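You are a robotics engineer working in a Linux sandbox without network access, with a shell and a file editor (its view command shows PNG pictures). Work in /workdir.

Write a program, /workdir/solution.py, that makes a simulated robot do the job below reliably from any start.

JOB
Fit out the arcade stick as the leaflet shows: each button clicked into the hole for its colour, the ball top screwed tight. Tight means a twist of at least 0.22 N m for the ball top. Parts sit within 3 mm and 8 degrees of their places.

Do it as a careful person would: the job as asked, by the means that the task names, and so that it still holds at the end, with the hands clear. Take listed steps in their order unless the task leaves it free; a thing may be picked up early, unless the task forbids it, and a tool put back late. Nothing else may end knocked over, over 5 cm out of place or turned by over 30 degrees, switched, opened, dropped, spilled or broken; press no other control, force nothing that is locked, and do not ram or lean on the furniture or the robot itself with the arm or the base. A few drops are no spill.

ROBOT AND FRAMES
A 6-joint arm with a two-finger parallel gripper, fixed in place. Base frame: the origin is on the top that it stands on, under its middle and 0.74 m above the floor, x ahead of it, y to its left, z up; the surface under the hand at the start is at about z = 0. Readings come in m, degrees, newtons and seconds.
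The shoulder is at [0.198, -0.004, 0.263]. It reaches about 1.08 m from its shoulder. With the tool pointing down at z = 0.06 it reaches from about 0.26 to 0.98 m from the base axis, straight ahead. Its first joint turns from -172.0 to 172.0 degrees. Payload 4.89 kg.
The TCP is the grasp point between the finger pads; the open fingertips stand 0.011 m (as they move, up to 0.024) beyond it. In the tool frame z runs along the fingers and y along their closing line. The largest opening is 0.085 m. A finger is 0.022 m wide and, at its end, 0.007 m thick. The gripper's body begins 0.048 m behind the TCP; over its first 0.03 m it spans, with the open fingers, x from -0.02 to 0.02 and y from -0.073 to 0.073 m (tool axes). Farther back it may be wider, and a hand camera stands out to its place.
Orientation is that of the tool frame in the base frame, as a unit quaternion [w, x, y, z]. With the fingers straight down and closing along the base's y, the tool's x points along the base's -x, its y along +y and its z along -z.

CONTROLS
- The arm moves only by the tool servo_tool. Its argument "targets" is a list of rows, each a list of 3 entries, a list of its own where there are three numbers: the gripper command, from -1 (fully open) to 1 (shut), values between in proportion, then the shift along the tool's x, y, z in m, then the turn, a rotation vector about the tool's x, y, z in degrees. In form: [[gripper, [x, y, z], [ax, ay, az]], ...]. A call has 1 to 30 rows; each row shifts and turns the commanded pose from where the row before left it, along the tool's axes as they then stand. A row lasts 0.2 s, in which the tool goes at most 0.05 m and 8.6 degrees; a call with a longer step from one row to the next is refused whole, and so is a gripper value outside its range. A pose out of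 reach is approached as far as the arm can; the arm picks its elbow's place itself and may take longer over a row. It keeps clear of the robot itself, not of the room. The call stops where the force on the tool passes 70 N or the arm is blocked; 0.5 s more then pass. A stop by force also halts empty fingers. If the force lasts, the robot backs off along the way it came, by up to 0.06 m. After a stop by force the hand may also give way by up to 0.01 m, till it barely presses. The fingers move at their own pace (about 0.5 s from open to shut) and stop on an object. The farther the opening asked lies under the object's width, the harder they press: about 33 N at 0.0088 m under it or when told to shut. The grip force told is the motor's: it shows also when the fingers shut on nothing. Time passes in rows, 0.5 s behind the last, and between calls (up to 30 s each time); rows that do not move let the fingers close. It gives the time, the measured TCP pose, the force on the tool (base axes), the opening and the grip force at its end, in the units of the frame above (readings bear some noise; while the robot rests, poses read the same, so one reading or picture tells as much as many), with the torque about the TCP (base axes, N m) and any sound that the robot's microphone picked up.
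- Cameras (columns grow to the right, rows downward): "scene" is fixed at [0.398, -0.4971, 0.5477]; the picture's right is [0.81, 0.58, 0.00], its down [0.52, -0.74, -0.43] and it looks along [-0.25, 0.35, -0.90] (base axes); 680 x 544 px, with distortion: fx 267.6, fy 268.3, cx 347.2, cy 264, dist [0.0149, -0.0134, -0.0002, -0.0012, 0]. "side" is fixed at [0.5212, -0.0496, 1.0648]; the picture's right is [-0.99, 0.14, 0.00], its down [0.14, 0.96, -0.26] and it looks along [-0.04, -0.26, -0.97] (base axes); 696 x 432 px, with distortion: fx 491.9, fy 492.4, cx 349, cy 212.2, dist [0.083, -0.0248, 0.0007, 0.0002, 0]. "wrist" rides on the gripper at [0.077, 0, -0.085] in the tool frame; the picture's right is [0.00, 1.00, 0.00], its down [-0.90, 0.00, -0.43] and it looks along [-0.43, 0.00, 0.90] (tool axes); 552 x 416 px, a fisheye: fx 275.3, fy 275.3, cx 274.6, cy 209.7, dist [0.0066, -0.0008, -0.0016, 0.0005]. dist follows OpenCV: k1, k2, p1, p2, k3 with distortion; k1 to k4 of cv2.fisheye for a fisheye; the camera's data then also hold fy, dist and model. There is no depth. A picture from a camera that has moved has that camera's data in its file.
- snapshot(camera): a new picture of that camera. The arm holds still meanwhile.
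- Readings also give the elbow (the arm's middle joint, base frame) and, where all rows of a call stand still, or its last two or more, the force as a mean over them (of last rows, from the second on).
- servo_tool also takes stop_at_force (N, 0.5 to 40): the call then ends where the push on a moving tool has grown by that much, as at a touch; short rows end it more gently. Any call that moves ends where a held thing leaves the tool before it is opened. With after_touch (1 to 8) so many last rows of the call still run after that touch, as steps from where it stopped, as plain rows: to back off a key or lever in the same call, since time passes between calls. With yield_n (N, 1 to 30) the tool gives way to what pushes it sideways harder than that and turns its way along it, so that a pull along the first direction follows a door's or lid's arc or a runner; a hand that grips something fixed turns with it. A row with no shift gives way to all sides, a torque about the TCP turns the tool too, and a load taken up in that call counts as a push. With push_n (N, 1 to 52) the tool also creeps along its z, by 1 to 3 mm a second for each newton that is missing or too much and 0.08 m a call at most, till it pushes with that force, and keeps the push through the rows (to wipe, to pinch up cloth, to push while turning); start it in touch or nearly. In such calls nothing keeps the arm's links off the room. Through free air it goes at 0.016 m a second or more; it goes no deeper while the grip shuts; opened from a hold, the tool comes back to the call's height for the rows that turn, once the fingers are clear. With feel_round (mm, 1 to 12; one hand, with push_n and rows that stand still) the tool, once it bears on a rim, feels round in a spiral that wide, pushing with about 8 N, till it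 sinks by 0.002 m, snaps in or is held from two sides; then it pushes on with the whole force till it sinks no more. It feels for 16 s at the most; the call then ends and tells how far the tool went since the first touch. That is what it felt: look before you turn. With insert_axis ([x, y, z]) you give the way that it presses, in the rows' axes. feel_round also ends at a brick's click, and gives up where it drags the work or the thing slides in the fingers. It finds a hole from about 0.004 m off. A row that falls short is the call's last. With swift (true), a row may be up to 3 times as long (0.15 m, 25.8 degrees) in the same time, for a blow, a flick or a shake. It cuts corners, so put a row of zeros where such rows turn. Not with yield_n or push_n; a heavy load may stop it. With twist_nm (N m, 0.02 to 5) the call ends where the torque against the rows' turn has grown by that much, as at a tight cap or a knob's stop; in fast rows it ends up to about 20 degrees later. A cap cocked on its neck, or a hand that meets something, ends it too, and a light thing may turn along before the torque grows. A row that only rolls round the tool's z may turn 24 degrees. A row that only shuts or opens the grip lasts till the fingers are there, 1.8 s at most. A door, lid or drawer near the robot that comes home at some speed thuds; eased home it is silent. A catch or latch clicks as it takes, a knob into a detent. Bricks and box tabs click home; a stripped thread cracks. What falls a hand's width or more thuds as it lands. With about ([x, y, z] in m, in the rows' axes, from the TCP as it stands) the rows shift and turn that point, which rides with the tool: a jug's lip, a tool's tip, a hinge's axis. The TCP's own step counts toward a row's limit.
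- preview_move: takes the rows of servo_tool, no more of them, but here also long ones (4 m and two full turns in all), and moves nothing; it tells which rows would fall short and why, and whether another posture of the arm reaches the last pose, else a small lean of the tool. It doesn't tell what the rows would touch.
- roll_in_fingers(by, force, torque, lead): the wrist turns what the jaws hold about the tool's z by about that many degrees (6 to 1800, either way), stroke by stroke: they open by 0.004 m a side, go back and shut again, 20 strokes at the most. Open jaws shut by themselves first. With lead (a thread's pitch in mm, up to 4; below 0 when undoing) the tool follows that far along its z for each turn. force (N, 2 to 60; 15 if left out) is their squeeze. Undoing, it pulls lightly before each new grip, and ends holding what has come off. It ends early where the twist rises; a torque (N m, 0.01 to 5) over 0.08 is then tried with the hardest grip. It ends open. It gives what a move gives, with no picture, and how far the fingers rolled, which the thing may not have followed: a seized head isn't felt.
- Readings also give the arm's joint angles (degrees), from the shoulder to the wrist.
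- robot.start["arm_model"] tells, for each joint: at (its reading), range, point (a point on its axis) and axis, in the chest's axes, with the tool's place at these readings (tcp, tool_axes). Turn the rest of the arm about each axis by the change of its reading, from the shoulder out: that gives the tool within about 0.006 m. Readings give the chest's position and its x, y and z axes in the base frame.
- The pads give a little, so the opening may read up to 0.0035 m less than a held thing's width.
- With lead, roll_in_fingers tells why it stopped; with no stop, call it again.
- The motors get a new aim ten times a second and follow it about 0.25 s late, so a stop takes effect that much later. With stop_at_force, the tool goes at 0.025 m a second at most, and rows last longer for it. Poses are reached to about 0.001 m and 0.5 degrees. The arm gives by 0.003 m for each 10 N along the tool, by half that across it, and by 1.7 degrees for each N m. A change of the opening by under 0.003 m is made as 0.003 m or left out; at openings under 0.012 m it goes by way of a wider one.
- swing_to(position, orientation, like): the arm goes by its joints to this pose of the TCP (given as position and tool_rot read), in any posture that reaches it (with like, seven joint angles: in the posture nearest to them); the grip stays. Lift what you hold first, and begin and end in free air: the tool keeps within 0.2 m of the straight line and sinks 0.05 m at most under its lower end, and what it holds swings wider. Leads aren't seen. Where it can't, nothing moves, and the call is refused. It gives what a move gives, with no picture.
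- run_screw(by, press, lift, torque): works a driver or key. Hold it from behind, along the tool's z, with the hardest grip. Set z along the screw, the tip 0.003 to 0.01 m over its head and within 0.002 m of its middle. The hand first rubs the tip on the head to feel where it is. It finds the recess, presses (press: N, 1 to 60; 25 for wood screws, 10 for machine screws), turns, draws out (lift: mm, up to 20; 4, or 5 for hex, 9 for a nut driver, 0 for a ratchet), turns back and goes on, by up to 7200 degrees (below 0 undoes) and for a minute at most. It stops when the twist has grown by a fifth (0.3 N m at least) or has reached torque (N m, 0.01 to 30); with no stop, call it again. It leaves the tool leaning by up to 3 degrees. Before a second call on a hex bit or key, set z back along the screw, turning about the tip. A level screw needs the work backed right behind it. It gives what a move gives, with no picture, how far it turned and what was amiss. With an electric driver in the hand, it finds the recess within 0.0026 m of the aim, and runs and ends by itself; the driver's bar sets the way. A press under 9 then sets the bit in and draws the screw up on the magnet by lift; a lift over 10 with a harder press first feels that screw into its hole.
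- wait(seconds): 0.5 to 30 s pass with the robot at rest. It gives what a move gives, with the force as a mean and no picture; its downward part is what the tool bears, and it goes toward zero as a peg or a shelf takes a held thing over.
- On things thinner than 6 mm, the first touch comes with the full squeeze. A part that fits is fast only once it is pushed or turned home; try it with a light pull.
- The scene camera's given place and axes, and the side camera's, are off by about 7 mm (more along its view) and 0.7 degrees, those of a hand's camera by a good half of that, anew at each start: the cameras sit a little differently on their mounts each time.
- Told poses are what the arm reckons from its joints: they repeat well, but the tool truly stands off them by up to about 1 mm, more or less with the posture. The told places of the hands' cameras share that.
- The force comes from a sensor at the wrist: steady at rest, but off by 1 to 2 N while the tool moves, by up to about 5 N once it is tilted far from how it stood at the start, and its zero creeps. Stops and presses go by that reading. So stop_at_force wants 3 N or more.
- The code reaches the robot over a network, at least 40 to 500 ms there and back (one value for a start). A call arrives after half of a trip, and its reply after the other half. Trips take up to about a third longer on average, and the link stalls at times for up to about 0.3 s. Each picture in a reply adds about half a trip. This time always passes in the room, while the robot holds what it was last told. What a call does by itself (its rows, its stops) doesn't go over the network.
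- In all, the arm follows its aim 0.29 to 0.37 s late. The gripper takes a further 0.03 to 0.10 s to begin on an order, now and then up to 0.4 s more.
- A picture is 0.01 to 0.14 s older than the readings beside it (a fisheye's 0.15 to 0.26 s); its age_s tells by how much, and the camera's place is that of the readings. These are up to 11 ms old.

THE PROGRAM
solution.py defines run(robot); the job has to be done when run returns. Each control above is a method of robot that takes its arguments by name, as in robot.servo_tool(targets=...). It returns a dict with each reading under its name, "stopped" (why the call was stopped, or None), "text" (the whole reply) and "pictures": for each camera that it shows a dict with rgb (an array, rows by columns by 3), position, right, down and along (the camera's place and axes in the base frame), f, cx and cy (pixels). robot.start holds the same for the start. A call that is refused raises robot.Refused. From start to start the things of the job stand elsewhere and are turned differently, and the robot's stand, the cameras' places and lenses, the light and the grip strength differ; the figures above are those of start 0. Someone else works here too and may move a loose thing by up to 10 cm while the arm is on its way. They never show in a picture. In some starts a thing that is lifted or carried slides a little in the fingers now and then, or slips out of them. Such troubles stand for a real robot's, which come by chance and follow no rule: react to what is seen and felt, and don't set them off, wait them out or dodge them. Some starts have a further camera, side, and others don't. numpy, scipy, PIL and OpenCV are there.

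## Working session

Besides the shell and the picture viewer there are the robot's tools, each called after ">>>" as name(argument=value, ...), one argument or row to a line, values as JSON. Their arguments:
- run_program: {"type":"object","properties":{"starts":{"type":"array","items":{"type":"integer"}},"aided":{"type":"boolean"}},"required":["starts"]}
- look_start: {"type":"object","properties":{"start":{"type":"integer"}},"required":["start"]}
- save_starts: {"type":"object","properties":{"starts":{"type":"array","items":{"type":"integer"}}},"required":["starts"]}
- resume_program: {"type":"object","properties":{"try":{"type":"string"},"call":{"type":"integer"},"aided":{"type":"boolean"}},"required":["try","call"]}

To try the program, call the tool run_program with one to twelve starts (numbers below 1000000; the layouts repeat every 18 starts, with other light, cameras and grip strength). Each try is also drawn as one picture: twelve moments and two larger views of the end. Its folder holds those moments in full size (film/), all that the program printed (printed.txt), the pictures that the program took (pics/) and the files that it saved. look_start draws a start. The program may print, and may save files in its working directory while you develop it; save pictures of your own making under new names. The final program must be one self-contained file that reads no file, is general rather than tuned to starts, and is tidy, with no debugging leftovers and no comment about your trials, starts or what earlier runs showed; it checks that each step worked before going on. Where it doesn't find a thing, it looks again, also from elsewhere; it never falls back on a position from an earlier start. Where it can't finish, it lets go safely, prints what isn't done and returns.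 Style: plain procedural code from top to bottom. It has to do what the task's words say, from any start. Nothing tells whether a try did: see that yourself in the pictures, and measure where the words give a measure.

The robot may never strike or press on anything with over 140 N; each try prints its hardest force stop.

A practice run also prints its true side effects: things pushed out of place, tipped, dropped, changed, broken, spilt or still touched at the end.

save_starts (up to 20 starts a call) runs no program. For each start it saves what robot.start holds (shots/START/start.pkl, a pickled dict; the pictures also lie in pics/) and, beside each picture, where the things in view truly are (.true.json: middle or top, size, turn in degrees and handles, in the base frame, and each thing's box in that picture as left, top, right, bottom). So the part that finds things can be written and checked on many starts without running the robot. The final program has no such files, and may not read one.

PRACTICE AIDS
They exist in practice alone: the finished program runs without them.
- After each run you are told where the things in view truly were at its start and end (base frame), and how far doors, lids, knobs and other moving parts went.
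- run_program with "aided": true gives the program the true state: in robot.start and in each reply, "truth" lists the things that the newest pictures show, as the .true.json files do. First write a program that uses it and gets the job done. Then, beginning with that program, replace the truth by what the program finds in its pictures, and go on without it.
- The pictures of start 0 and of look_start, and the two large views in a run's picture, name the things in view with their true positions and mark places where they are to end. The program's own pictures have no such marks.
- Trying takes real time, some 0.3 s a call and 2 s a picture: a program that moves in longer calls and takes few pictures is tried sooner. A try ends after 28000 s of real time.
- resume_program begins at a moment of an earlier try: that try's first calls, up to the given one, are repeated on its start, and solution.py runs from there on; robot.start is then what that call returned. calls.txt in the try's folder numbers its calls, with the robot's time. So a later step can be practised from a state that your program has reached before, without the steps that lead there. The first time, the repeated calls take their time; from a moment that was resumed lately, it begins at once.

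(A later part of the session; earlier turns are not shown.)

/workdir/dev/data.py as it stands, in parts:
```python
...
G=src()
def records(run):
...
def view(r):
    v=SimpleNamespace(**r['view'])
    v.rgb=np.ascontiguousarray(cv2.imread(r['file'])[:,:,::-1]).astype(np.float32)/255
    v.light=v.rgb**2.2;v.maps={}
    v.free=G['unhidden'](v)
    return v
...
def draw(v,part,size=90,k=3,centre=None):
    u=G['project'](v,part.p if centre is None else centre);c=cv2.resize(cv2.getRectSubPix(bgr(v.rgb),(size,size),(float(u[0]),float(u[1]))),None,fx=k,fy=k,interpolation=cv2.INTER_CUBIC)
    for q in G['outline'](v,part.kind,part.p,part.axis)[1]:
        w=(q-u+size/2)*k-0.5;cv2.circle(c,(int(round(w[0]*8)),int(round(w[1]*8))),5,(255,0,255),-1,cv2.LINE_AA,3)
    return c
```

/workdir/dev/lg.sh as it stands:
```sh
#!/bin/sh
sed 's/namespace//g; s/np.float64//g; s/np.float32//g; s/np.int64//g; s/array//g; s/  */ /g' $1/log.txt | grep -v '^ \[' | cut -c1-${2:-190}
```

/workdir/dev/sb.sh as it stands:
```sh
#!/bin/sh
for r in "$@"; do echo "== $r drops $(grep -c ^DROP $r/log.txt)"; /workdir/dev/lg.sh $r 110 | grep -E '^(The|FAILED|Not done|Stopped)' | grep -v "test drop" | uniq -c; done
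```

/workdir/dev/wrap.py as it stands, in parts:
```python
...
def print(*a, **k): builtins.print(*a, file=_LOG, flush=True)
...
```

>>> run_program(
  starts=[120,121,122,123,124,125,126,127],
  aided=true,
)

```text
start 120: the program ran to its end; ended at 2099 s after 1027 calls; force stops 0; side effects: none; picture: runs/026_start120/film.png
truly, at the start (base frame, m): shaft sleeve middle [0.803, -0.229, 0.023], turned 162.0 degrees; dust washer middle [0.86, -0.205, 0.02], turned -180.0 degrees; red arcade button middle [0.349, -0.038, 0.016], turned 176.0 degrees; orange arcade button middle [0.322, -0.325, 0.023], turned 171.0 degrees; yellow arcade button middle [0.375, -0.173, 0.023], turned 180.0 degrees; white arcade button middle [0.19, -0.255, 0.015], turned -74.0 degrees; blue arcade button middle [0.375, -0.305, 0.023], turned 180.0 degrees; teal arcade button middle [0.187, -0.149, 0.015], turned -135.0 degrees; green arcade button middle [0.355, -0.239, 0.023], turned 180.0 degrees; white arcade button middle [0.266, -0.333, 0.023], turned -63.0 degrees; ball top middle [0.794, -0.158, 0.024], turned -159.0 degrees; arcade stick case middle [0.58, -0.205, 0.054], turned 180.0 degrees; green project board middle [0.58, -0.205, 0.012], turned 180.0 degrees; leaflet middle [0.58, -0.465, 0.133], turned 180.0 degrees
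truly, at the end (base frame, m): shaft sleeve middle [0.666, -0.203, 0.074], turned -162.0 degrees; dust washer middle [0.665, -0.203, 0.061], turned -68.0 degrees; red arcade button middle [0.577, -0.221, 0.054], turned 157.0 degrees; orange arcade button middle [0.541, -0.235, 0.054], turned -147.0 degrees; yellow arcade button middle [0.507, -0.235, 0.07], turned -161.0 degrees; white arcade button middle [0.468, -0.228, 0.054], turned -23.0 degrees; blue arcade button middle [0.584, -0.181, 0.054], turned -48.0 degrees; teal arcade button middle [0.495, -0.208, 0.079], turned -74.0 degrees; green arcade button middle [0.511, -0.195, 0.054], turned -160.0 degrees; white arcade button middle [0.474, -0.188, 0.054], turned -18.0 degrees; ball top middle [0.666, -0.203, 0.105], turned 170.0 degrees; arcade stick case middle [0.581, -0.205, 0.054], turned -180.0 degrees; green project board middle [0.58, -0.205, 0.012], turned -180.0 degrees; leaflet middle [0.58, -0.465, 0.133], turned -180.0 degrees

start 121: the program ran to its end; ended at 1884 s after 940 calls; force stops 0; side effects: none; picture: runs/026_start121/film.png
truly, at the start (base frame, m): shaft sleeve middle [0.65, -0.384, 0.023], turned 110.0 degrees; dust washer middle [0.91, -0.255, 0.02], turned -180.0 degrees; red arcade button middle [0.409, -0.138, 0.023], turned -62.0 degrees; orange arcade button middle [0.356, -0.304, 0.023], turned -92.0 degrees; yellow arcade button middle [0.425, -0.223, 0.023], turned -180.0 degrees; white arcade button middle [0.249, -0.41, 0.015], turned 78.0 degrees; blue arcade button middle [0.425, -0.355, 0.023], turned -180.0 degrees; teal arcade button middle [0.343, -0.08, 0.016], turned -172.0 degrees; green arcade button middle [0.372, -0.246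, 0.023], turned -139.0 degrees; white arcade button middle [0.239, -0.193, 0.015], turned -73.0 degrees; ball top middle [0.878, -0.2, 0.024], turned -30.0 degrees; arcade stick case middle [0.63, -0.255, 0.054], turned 180.0 degrees; green project board middle [0.63, -0.255, 0.012], turned 180.0 degrees; leaflet middle [0.628, -0.517, 0.133], turned -179.0 degrees
truly, at the end (base frame, m): shaft sleeve middle [0.715, -0.252, 0.074], turned 149.0 degrees; dust washer middle [0.715, -0.253, 0.061], turned 128.0 degrees; red arcade button middle [0.627, -0.271, 0.054], turned -22.0 degrees; orange arcade button middle [0.59, -0.285, 0.054], turned -130.0 degrees; yellow arcade button middle [0.554, -0.285, 0.054], turned 37.0 degrees; white arcade button middle [0.517, -0.278, 0.054], turned 117.0 degrees; blue arcade button middle [0.634, -0.231, 0.054], turned 169.0 degrees; teal arcade button middle [0.597, -0.245, 0.054], turned -109.0 degrees; green arcade button middle [0.561, -0.245, 0.054], turned 88.0 degrees; white arcade button middle [0.524, -0.238, 0.054], turned -137.0 degrees; ball top middle [0.716, -0.252, 0.105], turned -56.0 degrees; arcade stick case middle [0.631, -0.255, 0.054], turned -180.0 degrees; green project board middle [0.63, -0.255, 0.012], turned 180.0 degrees; leaflet middle [0.628, -0.517, 0.133], turned -179.0 degrees

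start 122: the program ran to its end; ended at 1783 s after 780 calls; force stops 0; side effects: none; picture: runs/026_start122/film.png
truly, at the start (base frame, m): shaft sleeve middle [0.784, -0.237, 0.023], turned -147.0 degrees; dust washer middle [0.86, -0.205, 0.02], turned -180.0 degrees; red arcade button middle [0.389, -0.076, 0.023], turned -82.0 degrees; orange arcade button middle [0.315, -0.328, 0.023], turned -95.0 degrees; yellow arcade button middle [0.375, -0.173, 0.023], turned -180.0 degrees; white arcade button middle [0.321, -0.241, 0.023], turned -176.0 degrees; blue arcade button middle [0.375, -0.305, 0.023], turned -180.0 degrees; teal arcade button middle [0.268, -0.028, 0.016], turned -2.0 degrees; green arcade button middle [0.188, -0.268, 0.015], turned 121.0 degrees; white arcade button middle [0.306, -0.141, 0.023], turned 93.0 degrees; ball top middle [0.797, -0.099, 0.024], turned 77.0 degrees; leaflet middle [0.58, -0.465, 0.133], turned 180.0 degrees; arcade stick case middle [0.58, -0.205, 0.054], turned 180.0 degrees; green project board middle [0.58, -0.205, 0.012], turned 180.0 degrees
truly, at the end (base frame, m): shaft sleeve middle [0.666, -0.203, 0.074], turned -138.0 degrees; dust washer middle [0.666, -0.203, 0.061], turned 156.0 degrees; red arcade button middle [0.577, -0.221, 0.054], turned -130.0 degrees; orange arcade button middle [0.541, -0.235, 0.054], turned -70.0 degrees; yellow arcade button middle [0.504, -0.235, 0.054], turned 151.0 degrees; white arcade button middle [0.475, -0.188, 0.054], turned -176.0 degrees; blue arcade button middle [0.584, -0.181, 0.054], turned 18.0 degrees; teal arcade button middle [0.548, -0.195, 0.054], turned -17.0 degrees; green arcade button middle [0.511, -0.195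, 0.054], turned 176.0 degrees; white arcade button middle [0.471, -0.228, 0.069], turned -96.0 degrees; ball top middle [0.666, -0.203, 0.105], turned 40.0 degrees; arcade stick case middle [0.581, -0.205, 0.054], turned -180.0 degrees; green project board middle [0.58, -0.205, 0.012], turned -180.0 degrees; leaflet middle [0.58, -0.465, 0.133], turned 180.0 degrees

start 123: the program ran to its end; ended at 2259 s after 1045 calls; force stops 6, the hardest at 70 N; side effects: none; picture: runs/026_start123/film.png
truly, at the start (base frame, m): shaft sleeve middle [0.434, -0.427, 0.023], turned -38.0 degrees; dust washer middle [0.305, -0.14, 0.02], turned -90.0 degrees; red arcade button middle [0.451, -0.81, 0.015], turned 95.0 degrees; orange arcade button middle [0.347, -0.704, 0.023], turned 23.0 degrees; yellow arcade button middle [0.231, -0.629, 0.023], turned -42.0 degrees; white arcade button middle [0.479, -0.687, 0.016], turned 85.0 degrees; blue arcade button middle [0.368, -0.612, 0.023], turned 83.0 degrees; teal arcade button middle [0.179, -0.718, 0.023], turned -55.0 degrees; green arcade button middle [0.269, -0.804, 0.015], turned 58.0 degrees; white arcade button middle [0.248, -0.716, 0.023], turned 45.0 degrees; ball top middle [0.366, -0.128, 0.024], turned -179.0 degrees
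truly, at the end (base frame, m): shaft sleeve middle [0.302, -0.333, 0.074], turned -52.0 degrees; dust washer middle [0.302, -0.332, 0.061], turned -93.0 degrees; red arcade button middle [0.321, -0.422, 0.054], turned 83.0 degrees; orange arcade button middle [0.335, -0.458, 0.054], turned 12.0 degrees; yellow arcade button middle [0.335, -0.495, 0.054], turned -26.0 degrees; white arcade button middle [0.328, -0.531, 0.054], turned -177.0 degrees; blue arcade button middle [0.281, -0.415, 0.054], turned -44.0 degrees; teal arcade button middle [0.295, -0.452, 0.054], turned -33.0 degrees; green arcade button middle [0.295, -0.488, 0.054], turned 43.0 degrees; white arcade button middle [0.288, -0.522, 0.069], turned 45.0 degrees; ball top middle [0.302, -0.333, 0.105], turned -155.0 degrees; arcade stick case middle [0.305, -0.418, 0.054], turned -90.0 degrees; green project board middle [0.305, -0.42, 0.012], turned -90.0 degrees; leaflet middle [0.565, -0.42, 0.133], turned -90.0 degrees

start 124: the program ran to its end; ended at 1548 s after 824 calls; force stops 0; side effects: none; picture: runs/026_start124/film.png
truly, at the start (base frame, m): shaft sleeve middle [0.818, -0.388, 0.023], turned 115.0 degrees; dust washer middle [0.91, -0.255, 0.02], turned 180.0 degrees; red arcade button middle [0.334, -0.154, 0.023], turned -93.0 degrees; orange arcade button middle [0.317, -0.225, 0.023], turned 165.0 degrees; yellow arcade button middle [0.406, -0.094, 0.019], turned 176.0 degrees; white arcade button middle [0.252, -0.248, 0.015], turned 18.0 degrees; blue arcade button middle [0.434, -0.365, 0.023], turned -163.0 degrees; teal arcade button middle [0.325, -0.416, 0.019], turned -4.0 degrees; green arcade button middle [0.407, -0.215, 0.023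], turned -55.0 degrees; white arcade button middle [0.395, -0.154, 0.023], turned 96.0 degrees; ball top middle [0.893, -0.393, 0.024], turned -158.0 degrees; arcade stick case middle [0.63, -0.255, 0.054], turned 180.0 degrees; green project board middle [0.63, -0.255, 0.012], turned 180.0 degrees
truly, at the end (base frame, m): shaft sleeve middle [0.716, -0.252, 0.074], turned 101.0 degrees; dust washer middle [0.716, -0.253, 0.061], turned 105.0 degrees; red arcade button middle [0.627, -0.271, 0.054], turned 179.0 degrees; orange arcade button middle [0.59, -0.285, 0.054], turned 131.0 degrees; yellow arcade button middle [0.554, -0.285, 0.054], turned 121.0 degrees; white arcade button middle [0.524, -0.238, 0.054], turned 65.0 degrees; blue arcade button middle [0.633, -0.231, 0.054], turned -169.0 degrees; teal arcade button middle [0.597, -0.245, 0.054], turned -87.0 degrees; green arcade button middle [0.561, -0.245, 0.054], turned -56.0 degrees; white arcade button middle [0.517, -0.278, 0.054], turned 99.0 degrees; ball top middle [0.716, -0.252, 0.105], turned 170.0 degrees; arcade stick case middle [0.631, -0.255, 0.054], turned -180.0 degrees; green project board middle [0.63, -0.255, 0.012], turned 180.0 degrees; leaflet middle [0.63, -0.523, 0.133], turned 180.0 degrees

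start 125: the program ran to its end; ended at 1567 s after 838 calls; force stops 0; side effects: none; picture: runs/026_start125/film.png
truly, at the start (base frame, m): shaft sleeve middle [0.406, -0.22, 0.023], turned -155.0 degrees; dust washer middle [0.305, -0.14, 0.02], turned -90.0 degrees; red arcade button middle [0.36, -0.8, 0.015], turned -41.0 degrees; orange arcade button middle [0.397, -0.737, 0.023], turned -19.0 degrees; yellow arcade button middle [0.202, -0.646, 0.023], turned 107.0 degrees; white arcade button middle [0.275, -0.813, 0.015], turned -90.0 degrees; blue arcade button middle [0.422, -0.64, 0.023], turned 86.0 degrees; teal arcade button middle [0.126, -0.732, 0.016], turned -91.0 degrees; green arcade button middle [0.328, -0.682, 0.023], turned 141.0 degrees; white arcade button middle [0.257, -0.69, 0.023], turned 102.0 degrees; ball top middle [0.296, -0.207, 0.024], turned 101.0 degrees
truly, at the end (base frame, m): shaft sleeve middle [0.303, -0.332, 0.074], turned 143.0 degrees; dust washer middle [0.302, -0.331, 0.061], turned -5.0 degrees; red arcade button middle [0.321, -0.421, 0.054], turned -14.0 degrees; orange arcade button middle [0.335, -0.458, 0.054], turned -103.0 degrees; yellow arcade button middle [0.335, -0.494, 0.054], turned 118.0 degrees; white arcade button middle [0.328, -0.531, 0.054], turned -79.0 degrees; blue arcade button middle [0.281, -0.414, 0.054], turned -138.0 degrees; teal arcade button middle [0.295, -0.451, 0.054], turned -26.0 degrees; green arcade button middle [0.295, -0.487, 0.054], turned -178.0 degrees; white arcade button middle [0.288, -0.524, 0.054], turned -69.0 degrees; ball top middle [0.302, -0.332, 0.105], turned 47.0 degrees; arcade stick case middle [0.305, -0.417, 0.054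], turned -90.0 degrees; green project board middle [0.305, -0.42, 0.012], turned -90.0 degrees; leaflet middle [0.565, -0.42, 0.133], turned -90.0 degrees

start 126: the program ran to its end; ended at 1540 s after 847 calls; force stops 0; side effects: none; picture: runs/026_start126/film.png
truly, at the start (base frame, m): shaft sleeve middle [0.784, -0.35, 0.023], turned -80.0 degrees; dust washer middle [0.86, -0.305, 0.02], turned -180.0 degrees; red arcade button middle [0.367, -0.263, 0.023], turned 165.0 degrees; orange arcade button middle [0.188, -0.276, 0.015], turned 91.0 degrees; yellow arcade button middle [0.189, -0.344, 0.015], turned -66.0 degrees; white arcade button middle [0.258, -0.422, 0.023], turned -165.0 degrees; blue arcade button middle [0.362, -0.324, 0.023], turned -87.0 degrees; teal arcade button middle [0.258, -0.174, 0.023], turned -69.0 degrees; green arcade button middle [0.309, -0.397, 0.023], turned 82.0 degrees; white arcade button middle [0.347, -0.169, 0.023], turned 85.0 degrees; ball top middle [0.78, -0.179, 0.024], turned -178.0 degrees; arcade stick case middle [0.58, -0.305, 0.054], turned -180.0 degrees; green project board middle [0.58, -0.305, 0.012], turned -180.0 degrees
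truly, at the end (base frame, m): shaft sleeve middle [0.665, -0.303, 0.074], turned -137.0 degrees; dust washer middle [0.665, -0.302, 0.061], turned 147.0 degrees; red arcade button middle [0.577, -0.321, 0.054], turned 155.0 degrees; orange arcade button middle [0.54, -0.335, 0.054], turned 86.0 degrees; yellow arcade button middle [0.504, -0.335, 0.054], turned 174.0 degrees; white arcade button middle [0.467, -0.328, 0.054], turned -150.0 degrees; blue arcade button middle [0.584, -0.281, 0.054], turned 142.0 degrees; teal arcade button middle [0.547, -0.295, 0.054], turned -78.0 degrees; green arcade button middle [0.511, -0.295, 0.054], turned 83.0 degrees; white arcade button middle [0.474, -0.288, 0.054], turned -10.0 degrees; ball top middle [0.666, -0.302, 0.105], turned 170.0 degrees; arcade stick case middle [0.581, -0.305, 0.054], turned -180.0 degrees; green project board middle [0.58, -0.305, 0.012], turned -180.0 degrees; leaflet middle [0.58, -0.565, 0.133], turned 180.0 degrees

start 127: the program ran to its end; ended at 1660 s after 839 calls; force stops 0; side effects: none; picture: runs/026_start127/film.png
truly, at the start (base frame, m): shaft sleeve middle [0.36, 0.823, 0.023], turned -50.0 degrees; dust washer middle [0.255, 0.91, 0.02], turned -90.0 degrees; red arcade button middle [0.162, 0.354, 0.023], turned 96.0 degrees; orange arcade button middle [0.392, 0.323, 0.023], turned 153.0 degrees; yellow arcade button middle [0.276, 0.401, 0.023], turned 78.0 degrees; white arcade button middle [0.337, 0.265, 0.015], turned 11.0 degrees; blue arcade button middle [0.355, 0.425, 0.023], turned -90.0 degrees; teal arcade button middle [0.199, 0.238, 0.015], turned -161.0 degrees; green arcade button middle [0.08, 0.347, 0.016], turned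 -90.0 degrees; white arcade button middle [0.22, 0.309, 0.023], turned 98.0 degrees; ball top middle [0.187, 0.836, 0.024], turned 165.0 degrees; leaflet middle [0.514, 0.63, 0.133], turned -90.0 degrees; arcade stick case middle [0.255, 0.63, 0.054], turned -90.0 degrees; green project board middle [0.255, 0.63, 0.012], turned -90.0 degrees
truly, at the end (base frame, m): shaft sleeve middle [0.253, 0.715, 0.074], turned -40.0 degrees; dust washer middle [0.253, 0.716, 0.061], turned -161.0 degrees; red arcade button middle [0.271, 0.627, 0.054], turned -153.0 degrees; orange arcade button middle [0.285, 0.59, 0.054], turned -4.0 degrees; yellow arcade button middle [0.285, 0.554, 0.054], turned 119.0 degrees; white arcade button middle [0.238, 0.524, 0.054], turned 39.0 degrees; blue arcade button middle [0.231, 0.634, 0.054], turned -56.0 degrees; teal arcade button middle [0.245, 0.597, 0.054], turned -116.0 degrees; green arcade button middle [0.245, 0.561, 0.054], turned -33.0 degrees; white arcade button middle [0.278, 0.517, 0.054], turned 105.0 degrees; ball top middle [0.253, 0.716, 0.105], turned 168.0 degrees; arcade stick case middle [0.255, 0.631, 0.054], turned -90.0 degrees; green project board middle [0.255, 0.63, 0.012], turned -90.0 degrees; leaflet middle [0.515, 0.63, 0.133], turned -90.0 degrees
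```

```bash
cd /workdir && dev/sb.sh runs/026_*
```

```text
== runs/026_start120 drops 7
      7 The yellow button: the button did not click.
      1 FAILED button yellow
      3 The orange button: the part is not at its seat.
      1 The green button: the part has moved.
      7 The teal button: the fingers met something.
      1 FAILED button teal
      1 The white washer: the grip is not on the part.
      1 The white washer: the part was lost in lifting.
== runs/026_start121 drops 8
      2 The white washer: the grip is not on the part.
== runs/026_start122 drops 7
      1 The white button: the part did not go home.
      1 The white button: the button did not click.
      1 The white button: the part did not go home.
      4 The white button: the button did not click.
      1 FAILED button white
      1 The blue button: the part did not get there.
== runs/026_start123 drops 8
      1 The orange button: the part did not get there.
      1 The red button: the grip is not on the part.
      1 The red button: the part did not get there.
      7 The white button: the button did not click.
      1 FAILED button white
== runs/026_start124 drops 7
      2 The white washer: the grip is not on the part.
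      2 The white washer: the part was lost in lifting.
== runs/026_start125 drops 7
      1 The brass sleeve: no way was found to take the part.
      1 The white washer: the part was lost in lifting.
== runs/026_start126 drops 8
== runs/026_start127 drops 8
      1 The orange button: the grip is not on the part.
```

```bash
cd /workdir && dev/lg.sh runs/026_start120 170 | sed -n '/== button yellow/,/== button orange/p' | head -50; echo; dev/lg.sh runs/026_start122 170 | sed -n '/== button white/,/== button yellow/p' | head -44; echo;  dev/lg.sh runs/026_start123 170 | sed -n '/== button white/,$p' | grep -n "" | sed -n '/DROP/,$p' | grep -B14 -A4 -m1 "did not click"
```

```text
== button yellow 109.4
measure yellow 2 ('button', ([ 0.3751, -0.1734, 0.0314]), ([ 0., -0., 1.]), ([0.81, 0.96, 0.7 , 0.54]))
plan button yellow 0.0 (([0.033, 0. , 0.005, 0. , 0. , 0. , 0. ]), True, 'open', 0.011, 'tilt', (0.0), ([0.0772, 0.0297, 0.0948]), (0.0))
before grasp [ 0.2517 -0.1395 -0.0141] 0.85
DROP button 8 14 [0.0762 0.031 0.1924]
The yellow button: test drop.
SETBACK None

== button yellow 144.9
seat head yellow [ 1.7574 -0.5739 -2.2448] 0.54 1.0
touch [-0.1651 0.0586 18.0102]
press 20 [ 0.0349 0.0586 17.4102] 
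press 28 [ 0.0349 -0.0414 17.3102] 
press 36 [ 0.0349 -0.0414 17.2102] 
The yellow button: the button did not click.
SETBACK None

== button yellow 160.3
seat head yellow [ 1.8252 -0.8173 -1.9988] 0.53 1.0
touch [ 0.4349 -0.3414 17.6102]
press 20 [ 0.7349 -0.2414 17.3102] 
press 28 [ 0.8349 -0.2414 17.3102] 
press 36 [ 0.8349 -0.2414 17.2102] 
The yellow button: the button did not click.
SETBACK None

== button yellow 176.1
seat head yellow [ 1.6531 -0.847 -1.7853] 0.49 1.0
touch [ 0.0349 -0.3414 17.7102]
press 20 [ 0.6349 -0.5414 17.3102] 
press 28 [ 0.6349 -0.2414 17.3102] 
press 36 [ 0.6349 -0.4414 17.2102] 
The yellow button: the button did not click.
SETBACK None

== button yellow 191.8
seat head yellow [ 1.6851 -1.1011 -1.7532] 0.49 1.0
touch [ 0.7349 -0.1414 17.4102]
press 20 [ 0.7349 -0.3414 17.3102] 
press 28 [ 1.0349 -0.6414 17.3102] 
press 36 [ 0.8349 -0.6414 17.3102] 
The yellow button: the button did not click.
SETBACK None

== button yellow 207.7
seat head yellow [ 1.9738 -1.1059 -2.0359] 0.48 1.0
touch [ 0.4349 0.2586 17.4102]
press 20 [ 0.8349 -0.1414 17.4102] 
press 28 [ 0.8349 -0.4414 17.3102] 
press 36 [ 0.9349 -0.3414 17.2102] 

== button white 44.9
measure white 2 ('button', ([ 0.306 , -0.1414, 0.0312]), ([ 0., -0., 1.]), ([0.79, 0.85, 0.56, 0.49]))
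plan button white 0.0 (([0.033, 0. , 0.005, 0. , 0. , 0. , 0. ]), True, 'open', 0.011, 'tilt', (0.0), ([0.1138, 0.0228, 0.0948]), (0.0))
before grasp [-0.1191 -0.3285 0.0091] 0.84
DROP button 8 9 [0.1136 0.0233 0.1281]
The white button: test drop.
SETBACK None

== button white 85.7
seat head white [-0.0565 -0.3658 3.6187] 0.38 0.73
seat head white [ 0.5559 -0.4976 3.7551] 0.24 0.52
seat head white [-0.2532 -0.2928 4.8239] 0.39 0.68
measure white 0 None
listed [('red', ([ 0.798, -0.101, 0.025]), 0.99), ('white', ([ 0.86 , -0.206, 0.025]), 0.97), ('orange', ([ 0.315, -0.331, 0.025]), 0.94), ('blue', ([ 0.375, -0.306, 0.02
measure white 2 ('washer', ([ 0.4632, -0.2427, 0.0728]), ([0.3747, 0.7555, 0.5375]), ([0.14, 0.21, 0.2 , 0.17]))
measure white 2 ('button', ([ 0.3209, -0.2413, 0.0308]), ([ 0., -0., 1.]), ([0.8 , 0.85, 0.52, 0.48]))
plan button white 0.0 (([0.033, 0. , 0.005, 0. , 0. , 0. , 0. ]), True, 'open', 0.011, 'tilt', (0.0), ([0.1138, 0.0228, 0.0948]), (0.0))
before grasp [-0.1581 -0.2371 0.0081] 0.85
line up [ 0.85 -4.312 16.741]
line up [ 1.9961 -0.4683 4.6877]
line up [1.2154 0.295 0.9889]
lowered [0.7607 0.3351 9.2965] True [-0.1, -0.7, -0.2]
felt round [-3.4022 2.9222 10.4103] None
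lowered [-2.4374 2.4383 10.0206] True [1.2, -1.4, 2.0]
felt round [-5.6767 0.3185 11.936 ] None
lowered [-4.7226 0.1392 12.0457] True [1.8, 0.5, 1.8]
felt round [-1.1242 -0.5629 8.6456] None
The white button: the part did not go home.
SETBACK None

== button white 241.0
seat head white [-0.1209 0.3904 2.9966] 0.26 0.54
seat head white [-0.0169 -0.5539 0.4264] 0.23 0.45
seat head white [ 3.4438 -1.5804 3.3598] 0.43 0.96
touch [ 0.5763 -0.2726 18.0503]
press 20 [ 0.7763 -0.5726 17.6503] 
press 28 [ 0.5763 -0.6726 17.4503] 
press 36 [ 0.3763 -0.2726 17.4503] 
The white button: the button did not click.
SETBACK None

== button white 271.3
seat head white [ 7.0597 -0.3227 14.0688] 0.57 0.96
seat head white [-0.3239 -0.6903 0.6029] 0.22 0.46

142:measure white 2 ('button', ([ 0.2236, -0.4771, 0.0843]), ([0., 0., 1.]), ([0.61, 0.83, 0.54, 0.45]))
143:plan button white 2.0 (([0.033, 0. , 0.005, 0. , 0. , 0. , 0. ]), True, 'open', 0.011, 'tilt', (0.0), ([ 0.1067, -0.0172, 0.0948]), (0.0))
144:before grasp [ 0.005 -0.2993 -0.0136] 0.93
145:DROP button 9 10 [ 0.107 -0.0175 0.1272]
146:The white button: test drop.
147:SETBACK None
148:
149:== button white 1107.2
150:seat head white [-0.1748 -0.0042 4.8822] 0.4 0.42
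151:seat head white [-0.0066 -0.1335 3.4888] 0.42 0.45
152:touch [-0.9051 0.404 17.3105]
153:press 20 [-0.2051 0.104 17.0105] 
154:press 28 [ 0.0949 0.104 16.9105] 
155:press 36 [-0.1051 0.504 16.8105] 
156:The white button: the button did not click.
157:SETBACK None
158:
159:== button white 1129.6
160:seat head white [ 0.4763 -0.2613 1.5335] 0.46 0.43
```

```bash
cd /workdir && cat dev/data.py; ls runs/026_start120 runs/026_start120/pics | head -30
```

```text
import sys,glob,pickle,json,cv2,numpy as np,os
sys.path.insert(0,'/workdir/dev')
from types import SimpleNamespace
np.set_printoptions(precision=4, suppress=True, linewidth=200)
def src():
    g={}
    for f in sorted(glob.glob('/workdir/src/*.py')):
        exec(compile(open(f).read(),f,'exec'),g)
    return g
G=src()
def records(run):
    if isinstance(run,int): run=glob.glob(f'/workdir/runs/{run:03d}_*')[0]
    f=open(run+'/views.pkl','rb');R=[]
    while True:
        try: R.append(pickle.load(f))
        except EOFError: break
    files=sorted(glob.glob(run+'/pics/*_wrist.png'),key=lambda s:int(os.path.basename(s).split('_')[0]))
    files=[x for x in files if int(os.path.basename(x).split('_')[0])>0]
    for r in R:
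        r['file']=files[r['view']['index']] if r['view']['index']<len(files) else None; r['run']=run
    return R
def view(r):
    v=SimpleNamespace(**r['view'])
    v.rgb=np.ascontiguousarray(cv2.imread(r['file'])[:,:,::-1]).astype(np.float32)/255
    v.light=v.rgb**2.2;v.maps={}
    v.free=G['unhidden'](v)
    return v
def bgr(x): return np.ascontiguousarray((np.clip(x,0,1)*255).astype(np.uint8)[:,:,::-1])
def runs010():
    C=pickle.load(open('/workdir/dev/cal010.pkl','rb'))
    for run,(k,m) in C.items():
        R=records(run);m=SimpleNamespace(shift=m[:3],spin=m[3:6],offset=m[6:],eye=R[0]['eye'],gaze=R[0]['gaze'])
        for r in R:
            r['kit']=k;r['mount']=m;v=SimpleNamespace(**r['view']);v.focal=v.told_focal;G['place_camera'](v,m);r['view']=vars(v)
        yield run,R

def kc(name):
    n=name.split()[0]
    return {'dust':('washer','white'),'ball':('ball','red'),'shaft':('sleeve','brass')}.get(n,('button',n))
def draw(v,part,size=90,k=3,centre=None):
    u=G['project'](v,part.p if centre is None else centre);c=cv2.resize(cv2.getRectSubPix(bgr(v.rgb),(size,size),(float(u[0]),float(u[1]))),None,fx=k,fy=k,interpolation=cv2.INTER_CUBIC)
    for q in G['outline'](v,part.kind,part.p,part.axis)[1]:
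        w=(q-u+size/2)*k-0.5;cv2.circle(c,(int(round(w[0]*8)),int(round(w[1]*8))),5,(255,0,255),-1,cv2.LINE_AA,3)
    return c
runs/026_start120:
calls.txt
film
film.png
log.txt
moves.txt
pics
printed.txt
solution.py
views.pkl

runs/026_start120/pics:
000_scene.json
000_scene.png
000_side.json
000_side.png
000_wrist.json
000_wrist.png
003_wrist.json
003_wrist.png
006_wrist.json
006_wrist.png
008_wrist.json
008_wrist.png
011_wrist.json
011_wrist.png
013_wrist.json
013_wrist.png
016_wrist.json
016_wrist.png
```

```bash
cd /workdir && cat > dev/t_stuck.py <<'E'
from data import *
tiles=[]
for run,t0,col,i in (('runs/026_start120',144,'yellow',1),('runs/026_start122',85,'white',0),('runs/026_start123',1107,'white',4)):
    R=[r for r in records(run) if r['t']>=t0][:5]
    row=[]
    for r in R:
        v=view(r); seat=G['from_kit'](r['kit'],G['STEPS'][i][2])
        for t in r['truth'] or []:
            if t['name'].startswith(col) and np.linalg.norm(np.array(t['centre'])[:2]-seat[:2])<0.03: print(run,r['t'],t)
        row.append(draw(v,SimpleNamespace(kind='head',p=seat,axis=G['UP']),size=110,k=2.3))
    tiles.append(np.hstack(row))
cv2.imwrite('/tmp/stuck.png',np.vstack(tiles))
E
dev/py dev/t_stuck.py | cut -c1-260
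```

```text
runs/026_start120 146.4 {'name': 'yellow arcade button', 'centre': [0.506, -0.235, 0.069], 'size': [0.033, 0.033, 0.031], 'yaw': -175.0, 'tilt': 45, 'foot_top_z': [0.044, 0.093]}
runs/026_start120 161.8 {'name': 'yellow arcade button', 'centre': [0.506, -0.235, 0.069], 'size': [0.033, 0.033, 0.031], 'yaw': -176.0, 'tilt': 41, 'foot_top_z': [0.045, 0.092]}
runs/026_start120 177.5 {'name': 'yellow arcade button', 'centre': [0.507, -0.235, 0.069], 'size': [0.033, 0.033, 0.031], 'yaw': -176.0, 'tilt': 39, 'foot_top_z': [0.045, 0.092]}
runs/026_start120 193.3 {'name': 'yellow arcade button', 'centre': [0.507, -0.235, 0.069], 'size': [0.033, 0.033, 0.031], 'yaw': -175.0, 'tilt': 40, 'foot_top_z': [0.045, 0.092]}
runs/026_start120 209.0 {'name': 'yellow arcade button', 'centre': [0.507, -0.235, 0.069], 'size': [0.033, 0.033, 0.031], 'yaw': -175.0, 'tilt': 39, 'foot_top_z': [0.045, 0.092]}
runs/026_start122 87.4 {'name': 'white arcade button', 'centre': [0.469, -0.23, 0.069], 'size': [0.033, 0.033, 0.031], 'yaw': 92.0, 'tilt': 46, 'foot_top_z': [0.041, 0.096]}
runs/026_start122 92.6 {'name': 'white arcade button', 'centre': [0.469, -0.23, 0.069], 'size': [0.033, 0.033, 0.031], 'yaw': 92.0, 'tilt': 46, 'foot_top_z': [0.041, 0.096]}
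runs/026_start122 97.5 {'name': 'white arcade button', 'centre': [0.469, -0.23, 0.069], 'size': [0.033, 0.033, 0.031], 'yaw': 92.0, 'tilt': 46, 'foot_top_z': [0.041, 0.096]}
runs/026_start122 100.7 {'name': 'white arcade button', 'centre': [0.469, -0.23, 0.069], 'size': [0.033, 0.033, 0.031], 'yaw': 92.0, 'tilt': 46, 'foot_top_z': [0.041, 0.096]}
runs/026_start122 104.2 {'name': 'white arcade button', 'centre': [0.469, -0.23, 0.069], 'size': [0.033, 0.033, 0.031], 'yaw': 92.0, 'tilt': 46, 'foot_top_z': [0.041, 0.096]}
runs/026_start123 1108.9 {'name': 'white arcade button', 'centre': [0.29, -0.524, 0.068], 'size': [0.033, 0.033, 0.031], 'yaw': 54.0, 'tilt': 45, 'foot_top_z': [0.046, 0.091]}
runs/026_start123 1114.3 {'name': 'white arcade button', 'centre': [0.29, -0.524, 0.068], 'size': [0.033, 0.033, 0.031], 'yaw': 54.0, 'tilt': 45, 'foot_top_z': [0.046, 0.091]}
runs/026_start123 1131.1 {'name': 'white arcade button', 'centre': [0.29, -0.524, 0.068], 'size': [0.033, 0.033, 0.031], 'yaw': 54.0, 'tilt': 41, 'foot_top_z': [0.046, 0.091]}
runs/026_start123 1147.1 {'name': 'white arcade button', 'centre': [0.29, -0.524, 0.068], 'size': [0.033, 0.033, 0.031], 'yaw': 54.0, 'tilt': 41, 'foot_top_z': [0.046, 0.091]}
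runs/026_start123 1163.6 {'name': 'white arcade button', 'centre': [0.29, -0.524, 0.068], 'size': [0.033, 0.033, 0.031], 'yaw': 54.0, 'tilt': 41, 'foot_top_z': [0.046, 0.091]}
```

View /tmp/stuck.png

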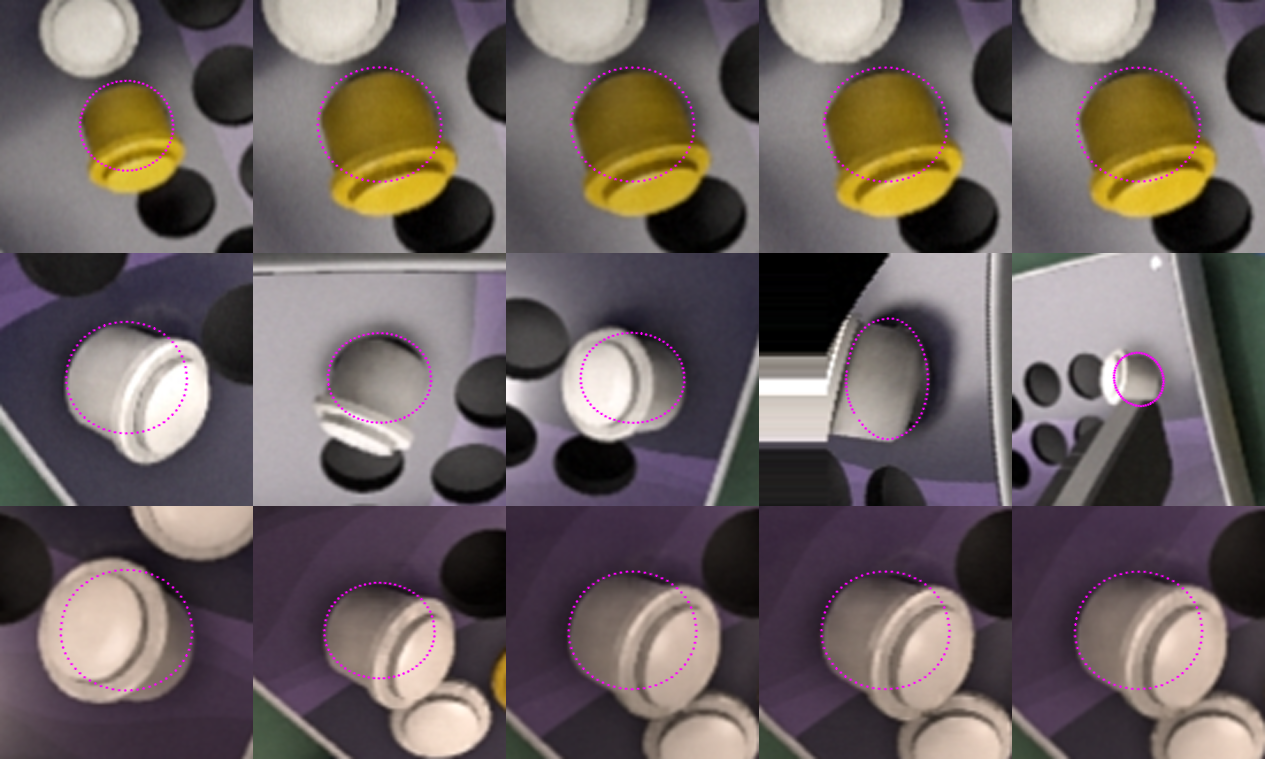

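```bash
cd /workdir && for r in runs/026_*; do echo == $r; python3 - $r <<'E'
import sys,re
L=open(sys.argv[1]+'/moves.txt').read().splitlines()
for i,l in enumerate(L):
    if "'stop_at_force': 3.0" in l and re.search(r'op 0\.04[12]',l):
        out=[]
        for m in L[i:i+7]:
            g=re.search(r't (\S+) \[(\S+), (\S+), (\S+)\] F \[(\S+), (\S+), (\S+)\] T .* op (\S+) (\S+)',m)
            out.append(f"z{float(g[4])*1e3:.1f} F{g[7]} o{float(g[8])*1e3:.1f} g{float(g[9]):.0f}")
        print(re.search(r't (\S+) ',l)[1],' | '.join(out))
E
dev/lg.sh $r 200 | grep -E "^(plan washer|The white washer)" | cut -c1-130; done
```

```text
== runs/026_start120
1640.6 z32.7 F0.4 o42.4 g0 | z32.3 F4.1 o42.4 g0 | z33.0 F4.5 o37.7 g29 | z34.4 F1.1 o36.9 g0 | z35.3 F0.8 o34.1 g1 | z35.4 F0.2 o34.1 g0 | z35.1 F-1.2 o45.2 g0
1696.3 z32.8 F-0.4 o42.1 g0 | z32.5 F3.1 o42.1 g0 | z33.3 F3.3 o37.2 g8 | z33.3 F3.1 o37.2 g8 | z33.7 F5.0 o36.9 g18 | z33.7 F5.0 o36.9 g17 | z47.7 F-2.0 o32.8 g0
1749.6 z32.8 F-0.9 o42.1 g0 | z32.5 F3.1 o42.1 g0 | z33.2 F5.0 o35.9 g6 | z33.2 F5.2 o35.9 g5 | z33.3 F3.8 o35.9 g11 | z33.3 F3.5 o35.9 g11 | z80.7 F-2.1 o35.9 g18
plan washer white 14.0 (([ 0.038, -0.001, 0.004, 0. , 0. , 0. , 0. ]), True, 'open', 0.011, 'tilt', (0.0), ([-0.085 , -0.0022, 0.0
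The white washer: test drop.
plan washer white 115.0 (([ 0.038, -0.001, -0.001, -0.011, 20. , 0. , 50. ]), True, 'open', 0.011, 'tilt', (20.0), ([-0.0831, -0.0
The white washer: the grip is not on the part.
plan washer white 232.0 (([ 0.038, -0.001, -0.001, -0.011, 20. , 0. , 50. ]), True, 'open', 0.011, 'tilt', (20.0), ([-0.0831, -0.0
The white washer: the part was lost in lifting.
plan washer white 308.0 (([ 0.038, -0.001, -0.001, -0.011, 20. , 0. , 50. ]), True, 'open', 0.011, 'tilt', (20.0), ([-0.0831, -0.0
== runs/026_start121
1438.8 z32.6 F-0.2 o42.4 g0 | z32.1 F3.5 o42.4 g0 | z32.9 F3.4 o37.2 g3 | z32.9 F3.3 o37.2 g2 | z34.9 F2.1 o32.8 g0 | z35.0 F1.8 o32.8 g0 | z33.9 F-0.3 o44.8 g0
1487.6 z32.7 F0.6 o41.6 g0 | z32.4 F3.4 o41.6 g0 | z32.9 F3.6 o36.8 g0 | z32.9 F3.4 o36.8 g0 | z33.7 F6.0 o36.0 g18 | z35.5 F2.4 o29.6 g0 | z35.0 F0.0 o45.6 g0
1538.9 z32.5 F0.3 o42.4 g0 | z32.1 F3.4 o42.4 g0 | z32.8 F4.0 o36.4 g0 | z32.8 F4.2 o36.4 g1 | z32.9 F4.4 o36.0 g9 | z32.9 F3.8 o36.0 g9 | z80.8 F-0.9 o36.0 g19
plan washer white 13.0 (([ 0.038, -0.001, 0.004, 0. , 0. , 0. , 0. ]), True, 'open', 0.011, 'tilt', (0.0), ([-0.085 , -0.0022, 0.0
The white washer: test drop.
plan washer white 98.0 (([ 0.038, -0.001, -0.001, -0.011, 20. , 0. , 50. ]), True, 'open', 0.011, 'tilt', (20.0), ([-0.0831, -0.00
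The white washer: the grip is not on the part.
plan washer white 94.0 (([ 0.038, -0.001, -0.001, 0.011, -20. , 0. , 50. ]), True, 'open', 0.011, 'tilt', (20.0), ([-0.0869, -0.00
The white washer: the grip is not on the part.
plan washer white 93.0 (([ 0.038, -0.001, -0.001, -0.011, 20. , 0. , 50. ]), True, 'open', 0.011, 'tilt', (20.0), ([-0.0872, -0.00
== runs/026_start122
plan washer white 13.0 (([ 0.038, -0.001, 0.004, 0. , 0. , 0. , 0. ]), True, 'open', 0.011, 'tilt', (0.0), ([-0.085 , -0.0022, 0.0
The white washer: test drop.
plan washer white 16.0 (([ 0.038, -0.001, 0.004, 0. , 0. , 0. , 0. ]), True, 'open', 0.011, 'tilt', (0.0), ([-0.085 , -0.0022, 0.0
== runs/026_start123
1818.4 z32.3 F2.1 o42.3 g0 | z31.9 F6.8 o42.3 g0 | z32.5 F8.1 o36.8 g1 | z32.5 F8.1 o36.8 g1 | z32.6 F8.0 o36.5 g9 | z32.6 F7.9 o36.5 g9 | z77.0 F0.9 o36.5 g17
plan washer white 14.0 (([ 0.038, -0.001, 0.004, 0. , 0. , 0. , 0. ]), True, 'open', 0.011, 'tilt', (0.0), ([-0.085 , -0.0022, 0.0
The white washer: test drop.
plan washer white 127.0 (([ 0.038, -0.001, -0.001, 0.011, -20. , 0. , 50. ]), True, 'open', 0.011, 'tilt', (20.0), ([-0.0828, -0.0
== runs/026_start124
1030.7 z84.5 F-0.3 o42.4 g0 | z84.1 F3.7 o42.4 g0 | z84.8 F6.4 o36.8 g3 | z84.8 F5.9 o36.8 g4 | z86.8 F1.4 o32.8 g0 | z87.0 F1.9 o32.8 g0 | z86.0 F-0.3 o44.8 g0
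1074.1 z84.5 F0.8 o42.0 g0 | z84.2 F3.9 o42.0 g0 | z86.2 F2.4 o36.8 g0 | z86.4 F2.7 o36.8 g0 | z86.9 F3.5 o33.2 g0 | z86.9 F3.7 o33.2 g1 | z85.5 F-0.4 o45.2 g0
1111.5 z84.6 F0.4 o42.4 g0 | z84.3 F2.4 o42.4 g1 | z84.7 F5.4 o37.6 g1 | z84.7 F5.4 o37.6 g1 | z85.2 F5.3 o36.4 g18 | z85.2 F5.3 o36.4 g17 | z120.2 F0.0 o33.2 g0
1152.0 z84.6 F0.1 o42.4 g0 | z84.2 F2.9 o42.4 g0 | z84.8 F3.8 o37.2 g0 | z84.8 F3.6 o37.2 g0 | z85.2 F5.2 o36.4 g17 | z85.3 F5.4 o36.4 g17 | z106.7 F-0.9 o33.2 g0
1194.5 z84.5 F0.0 o42.0 g0 | z84.2 F4.1 o42.4 g0 | z84.9 F5.3 o36.4 g7 | z84.9 F5.1 o36.4 g8 | z85.0 F4.7 o36.4 g17 | z85.0 F4.6 o36.4 g16 | z132.3 F-0.3 o36.4 g17
plan washer white 13.0 (([ 0.038, -0.001, 0.004, 0. , 0. , 0. , 0. ]), True, 'open', 0.011, 'tilt', (0.0), ([-0.085 , -0.0022, 0.0
The white washer: test drop.
plan washer white 93.0 (([ 0.038, -0.001, -0.001, 0.011, -20. , 0. , 50. ]), True, 'open', 0.011, 'tilt', (20.0), ([-0.0828, -0.00
The white washer: the grip is not on the part.
plan washer white 87.0 (([ 0.038, -0.001, -0.001, -0.011, 20. , 0. , 50. ]), True, 'open', 0.011, 'tilt', (20.0), ([-0.0834, -0.00
The white washer: the grip is not on the part.
plan washer white 91.0 (([ 0.038, -0.001, -0.001, 0.011, -20. , 0. , 50. ]), True, 'open', 0.011, 'tilt', (20.0), ([-0.0866, -0.00
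The white washer: the part was lost in lifting.
plan washer white 99.0 (([ 0.038, -0.001, -0.001, 0.011, -20. , 0. , 50. ]), True, 'open', 0.011, 'tilt', (20.0), ([-0.0866, -0.00
The white washer: the part was lost in lifting.
plan washer white 115.0 (([ 0.038, -0.001, -0.001, 0.011, -20. , 0. , 50. ]), True, 'open', 0.011, 'tilt', (20.0), ([-0.0866, -0.0
== runs/026_start125
1184.2 z32.3 F2.7 o42.5 g1 | z32.1 F4.1 o42.0 g0 | z32.6 F7.7 o37.6 g4 | z32.5 F7.2 o37.6 g4 | z33.0 F8.8 o36.7 g18 | z33.0 F8.6 o36.7 g18 | z55.2 F1.0 o32.8 g0
1231.2 z32.3 F1.3 o42.0 g0 | z32.0 F6.3 o42.0 g0 | z32.6 F6.2 o36.3 g0 | z32.6 F6.3 o36.3 g1 | z32.9 F6.2 o36.1 g9 | z32.9 F5.8 o36.1 g9 | z80.3 F-0.6 o36.1 g18
plan washer white 12.0 (([ 0.038, -0.001, 0.004, 0. , 0. , 0. , 0. ]), True, 'open', 0.011, 'tilt', (0.0), ([-0.085 , -0.0022, 0.0
The white washer: test drop.
plan washer white 93.0 (([ 0.038, -0.001, -0.001, -0.011, 20. , 0. , 50. ]), True, 'open', 0.011, 'tilt', (20.0), ([-0.0872, -0.00
The white washer: the part was lost in lifting.
plan washer white 100.0 (([ 0.038, -0.001, -0.001, 0.011, -20. , 0. , 50. ]), True, 'open', 0.011, 'tilt', (20.0), ([-0.0828, -0.0
== runs/026_start126
1244.7 z32.7 F-0.3 o42.1 g0 | z32.3 F2.3 o42.1 g0 | z32.7 F4.4 o36.8 g0 | z32.7 F4.2 o36.8 g0 | z32.9 F5.1 o36.3 g8 | z32.9 F5.0 o36.3 g8 | z80.5 F-0.7 o36.3 g18
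plan washer white 13.0 (([ 0.038, -0.001, 0.004, 0. , 0. , 0. , 0. ]), True, 'open', 0.011, 'tilt', (0.0), ([-0.085 , -0.0022, 0.0
The white washer: test drop.
plan washer white 90.0 (([ 0.038, -0.001, -0.001, -0.011, 20. , 0. , 50. ]), True, 'open', 0.011, 'tilt', (20.0), ([-0.0831, -0.00
== runs/026_start127
1332.8 z84.1 F0.9 o42.3 g0 | z83.8 F4.9 o42.3 g0 | z84.3 F4.9 o37.7 g1 | z84.3 F5.0 o37.7 g1 | z84.9 F5.3 o36.5 g18 | z84.6 F4.8 o36.5 g18 | z132.3 F0.1 o36.5 g18
plan washer white 28.0 (([ 0.038, -0.001, 0.004, 0. , 10. , 0. , 0. ]), True, 'open', 0.011, 'tilt', (10.0), ([-0.0818, -0.0022, 0
The white washer: test drop.
plan washer white 98.0 (([ 0.038, -0.001, -0.001, -0.011, 20. , 0. , 50. ]), True, 'open', 0.011, 'tilt', (20.0), ([-0.0831, -0.00
```

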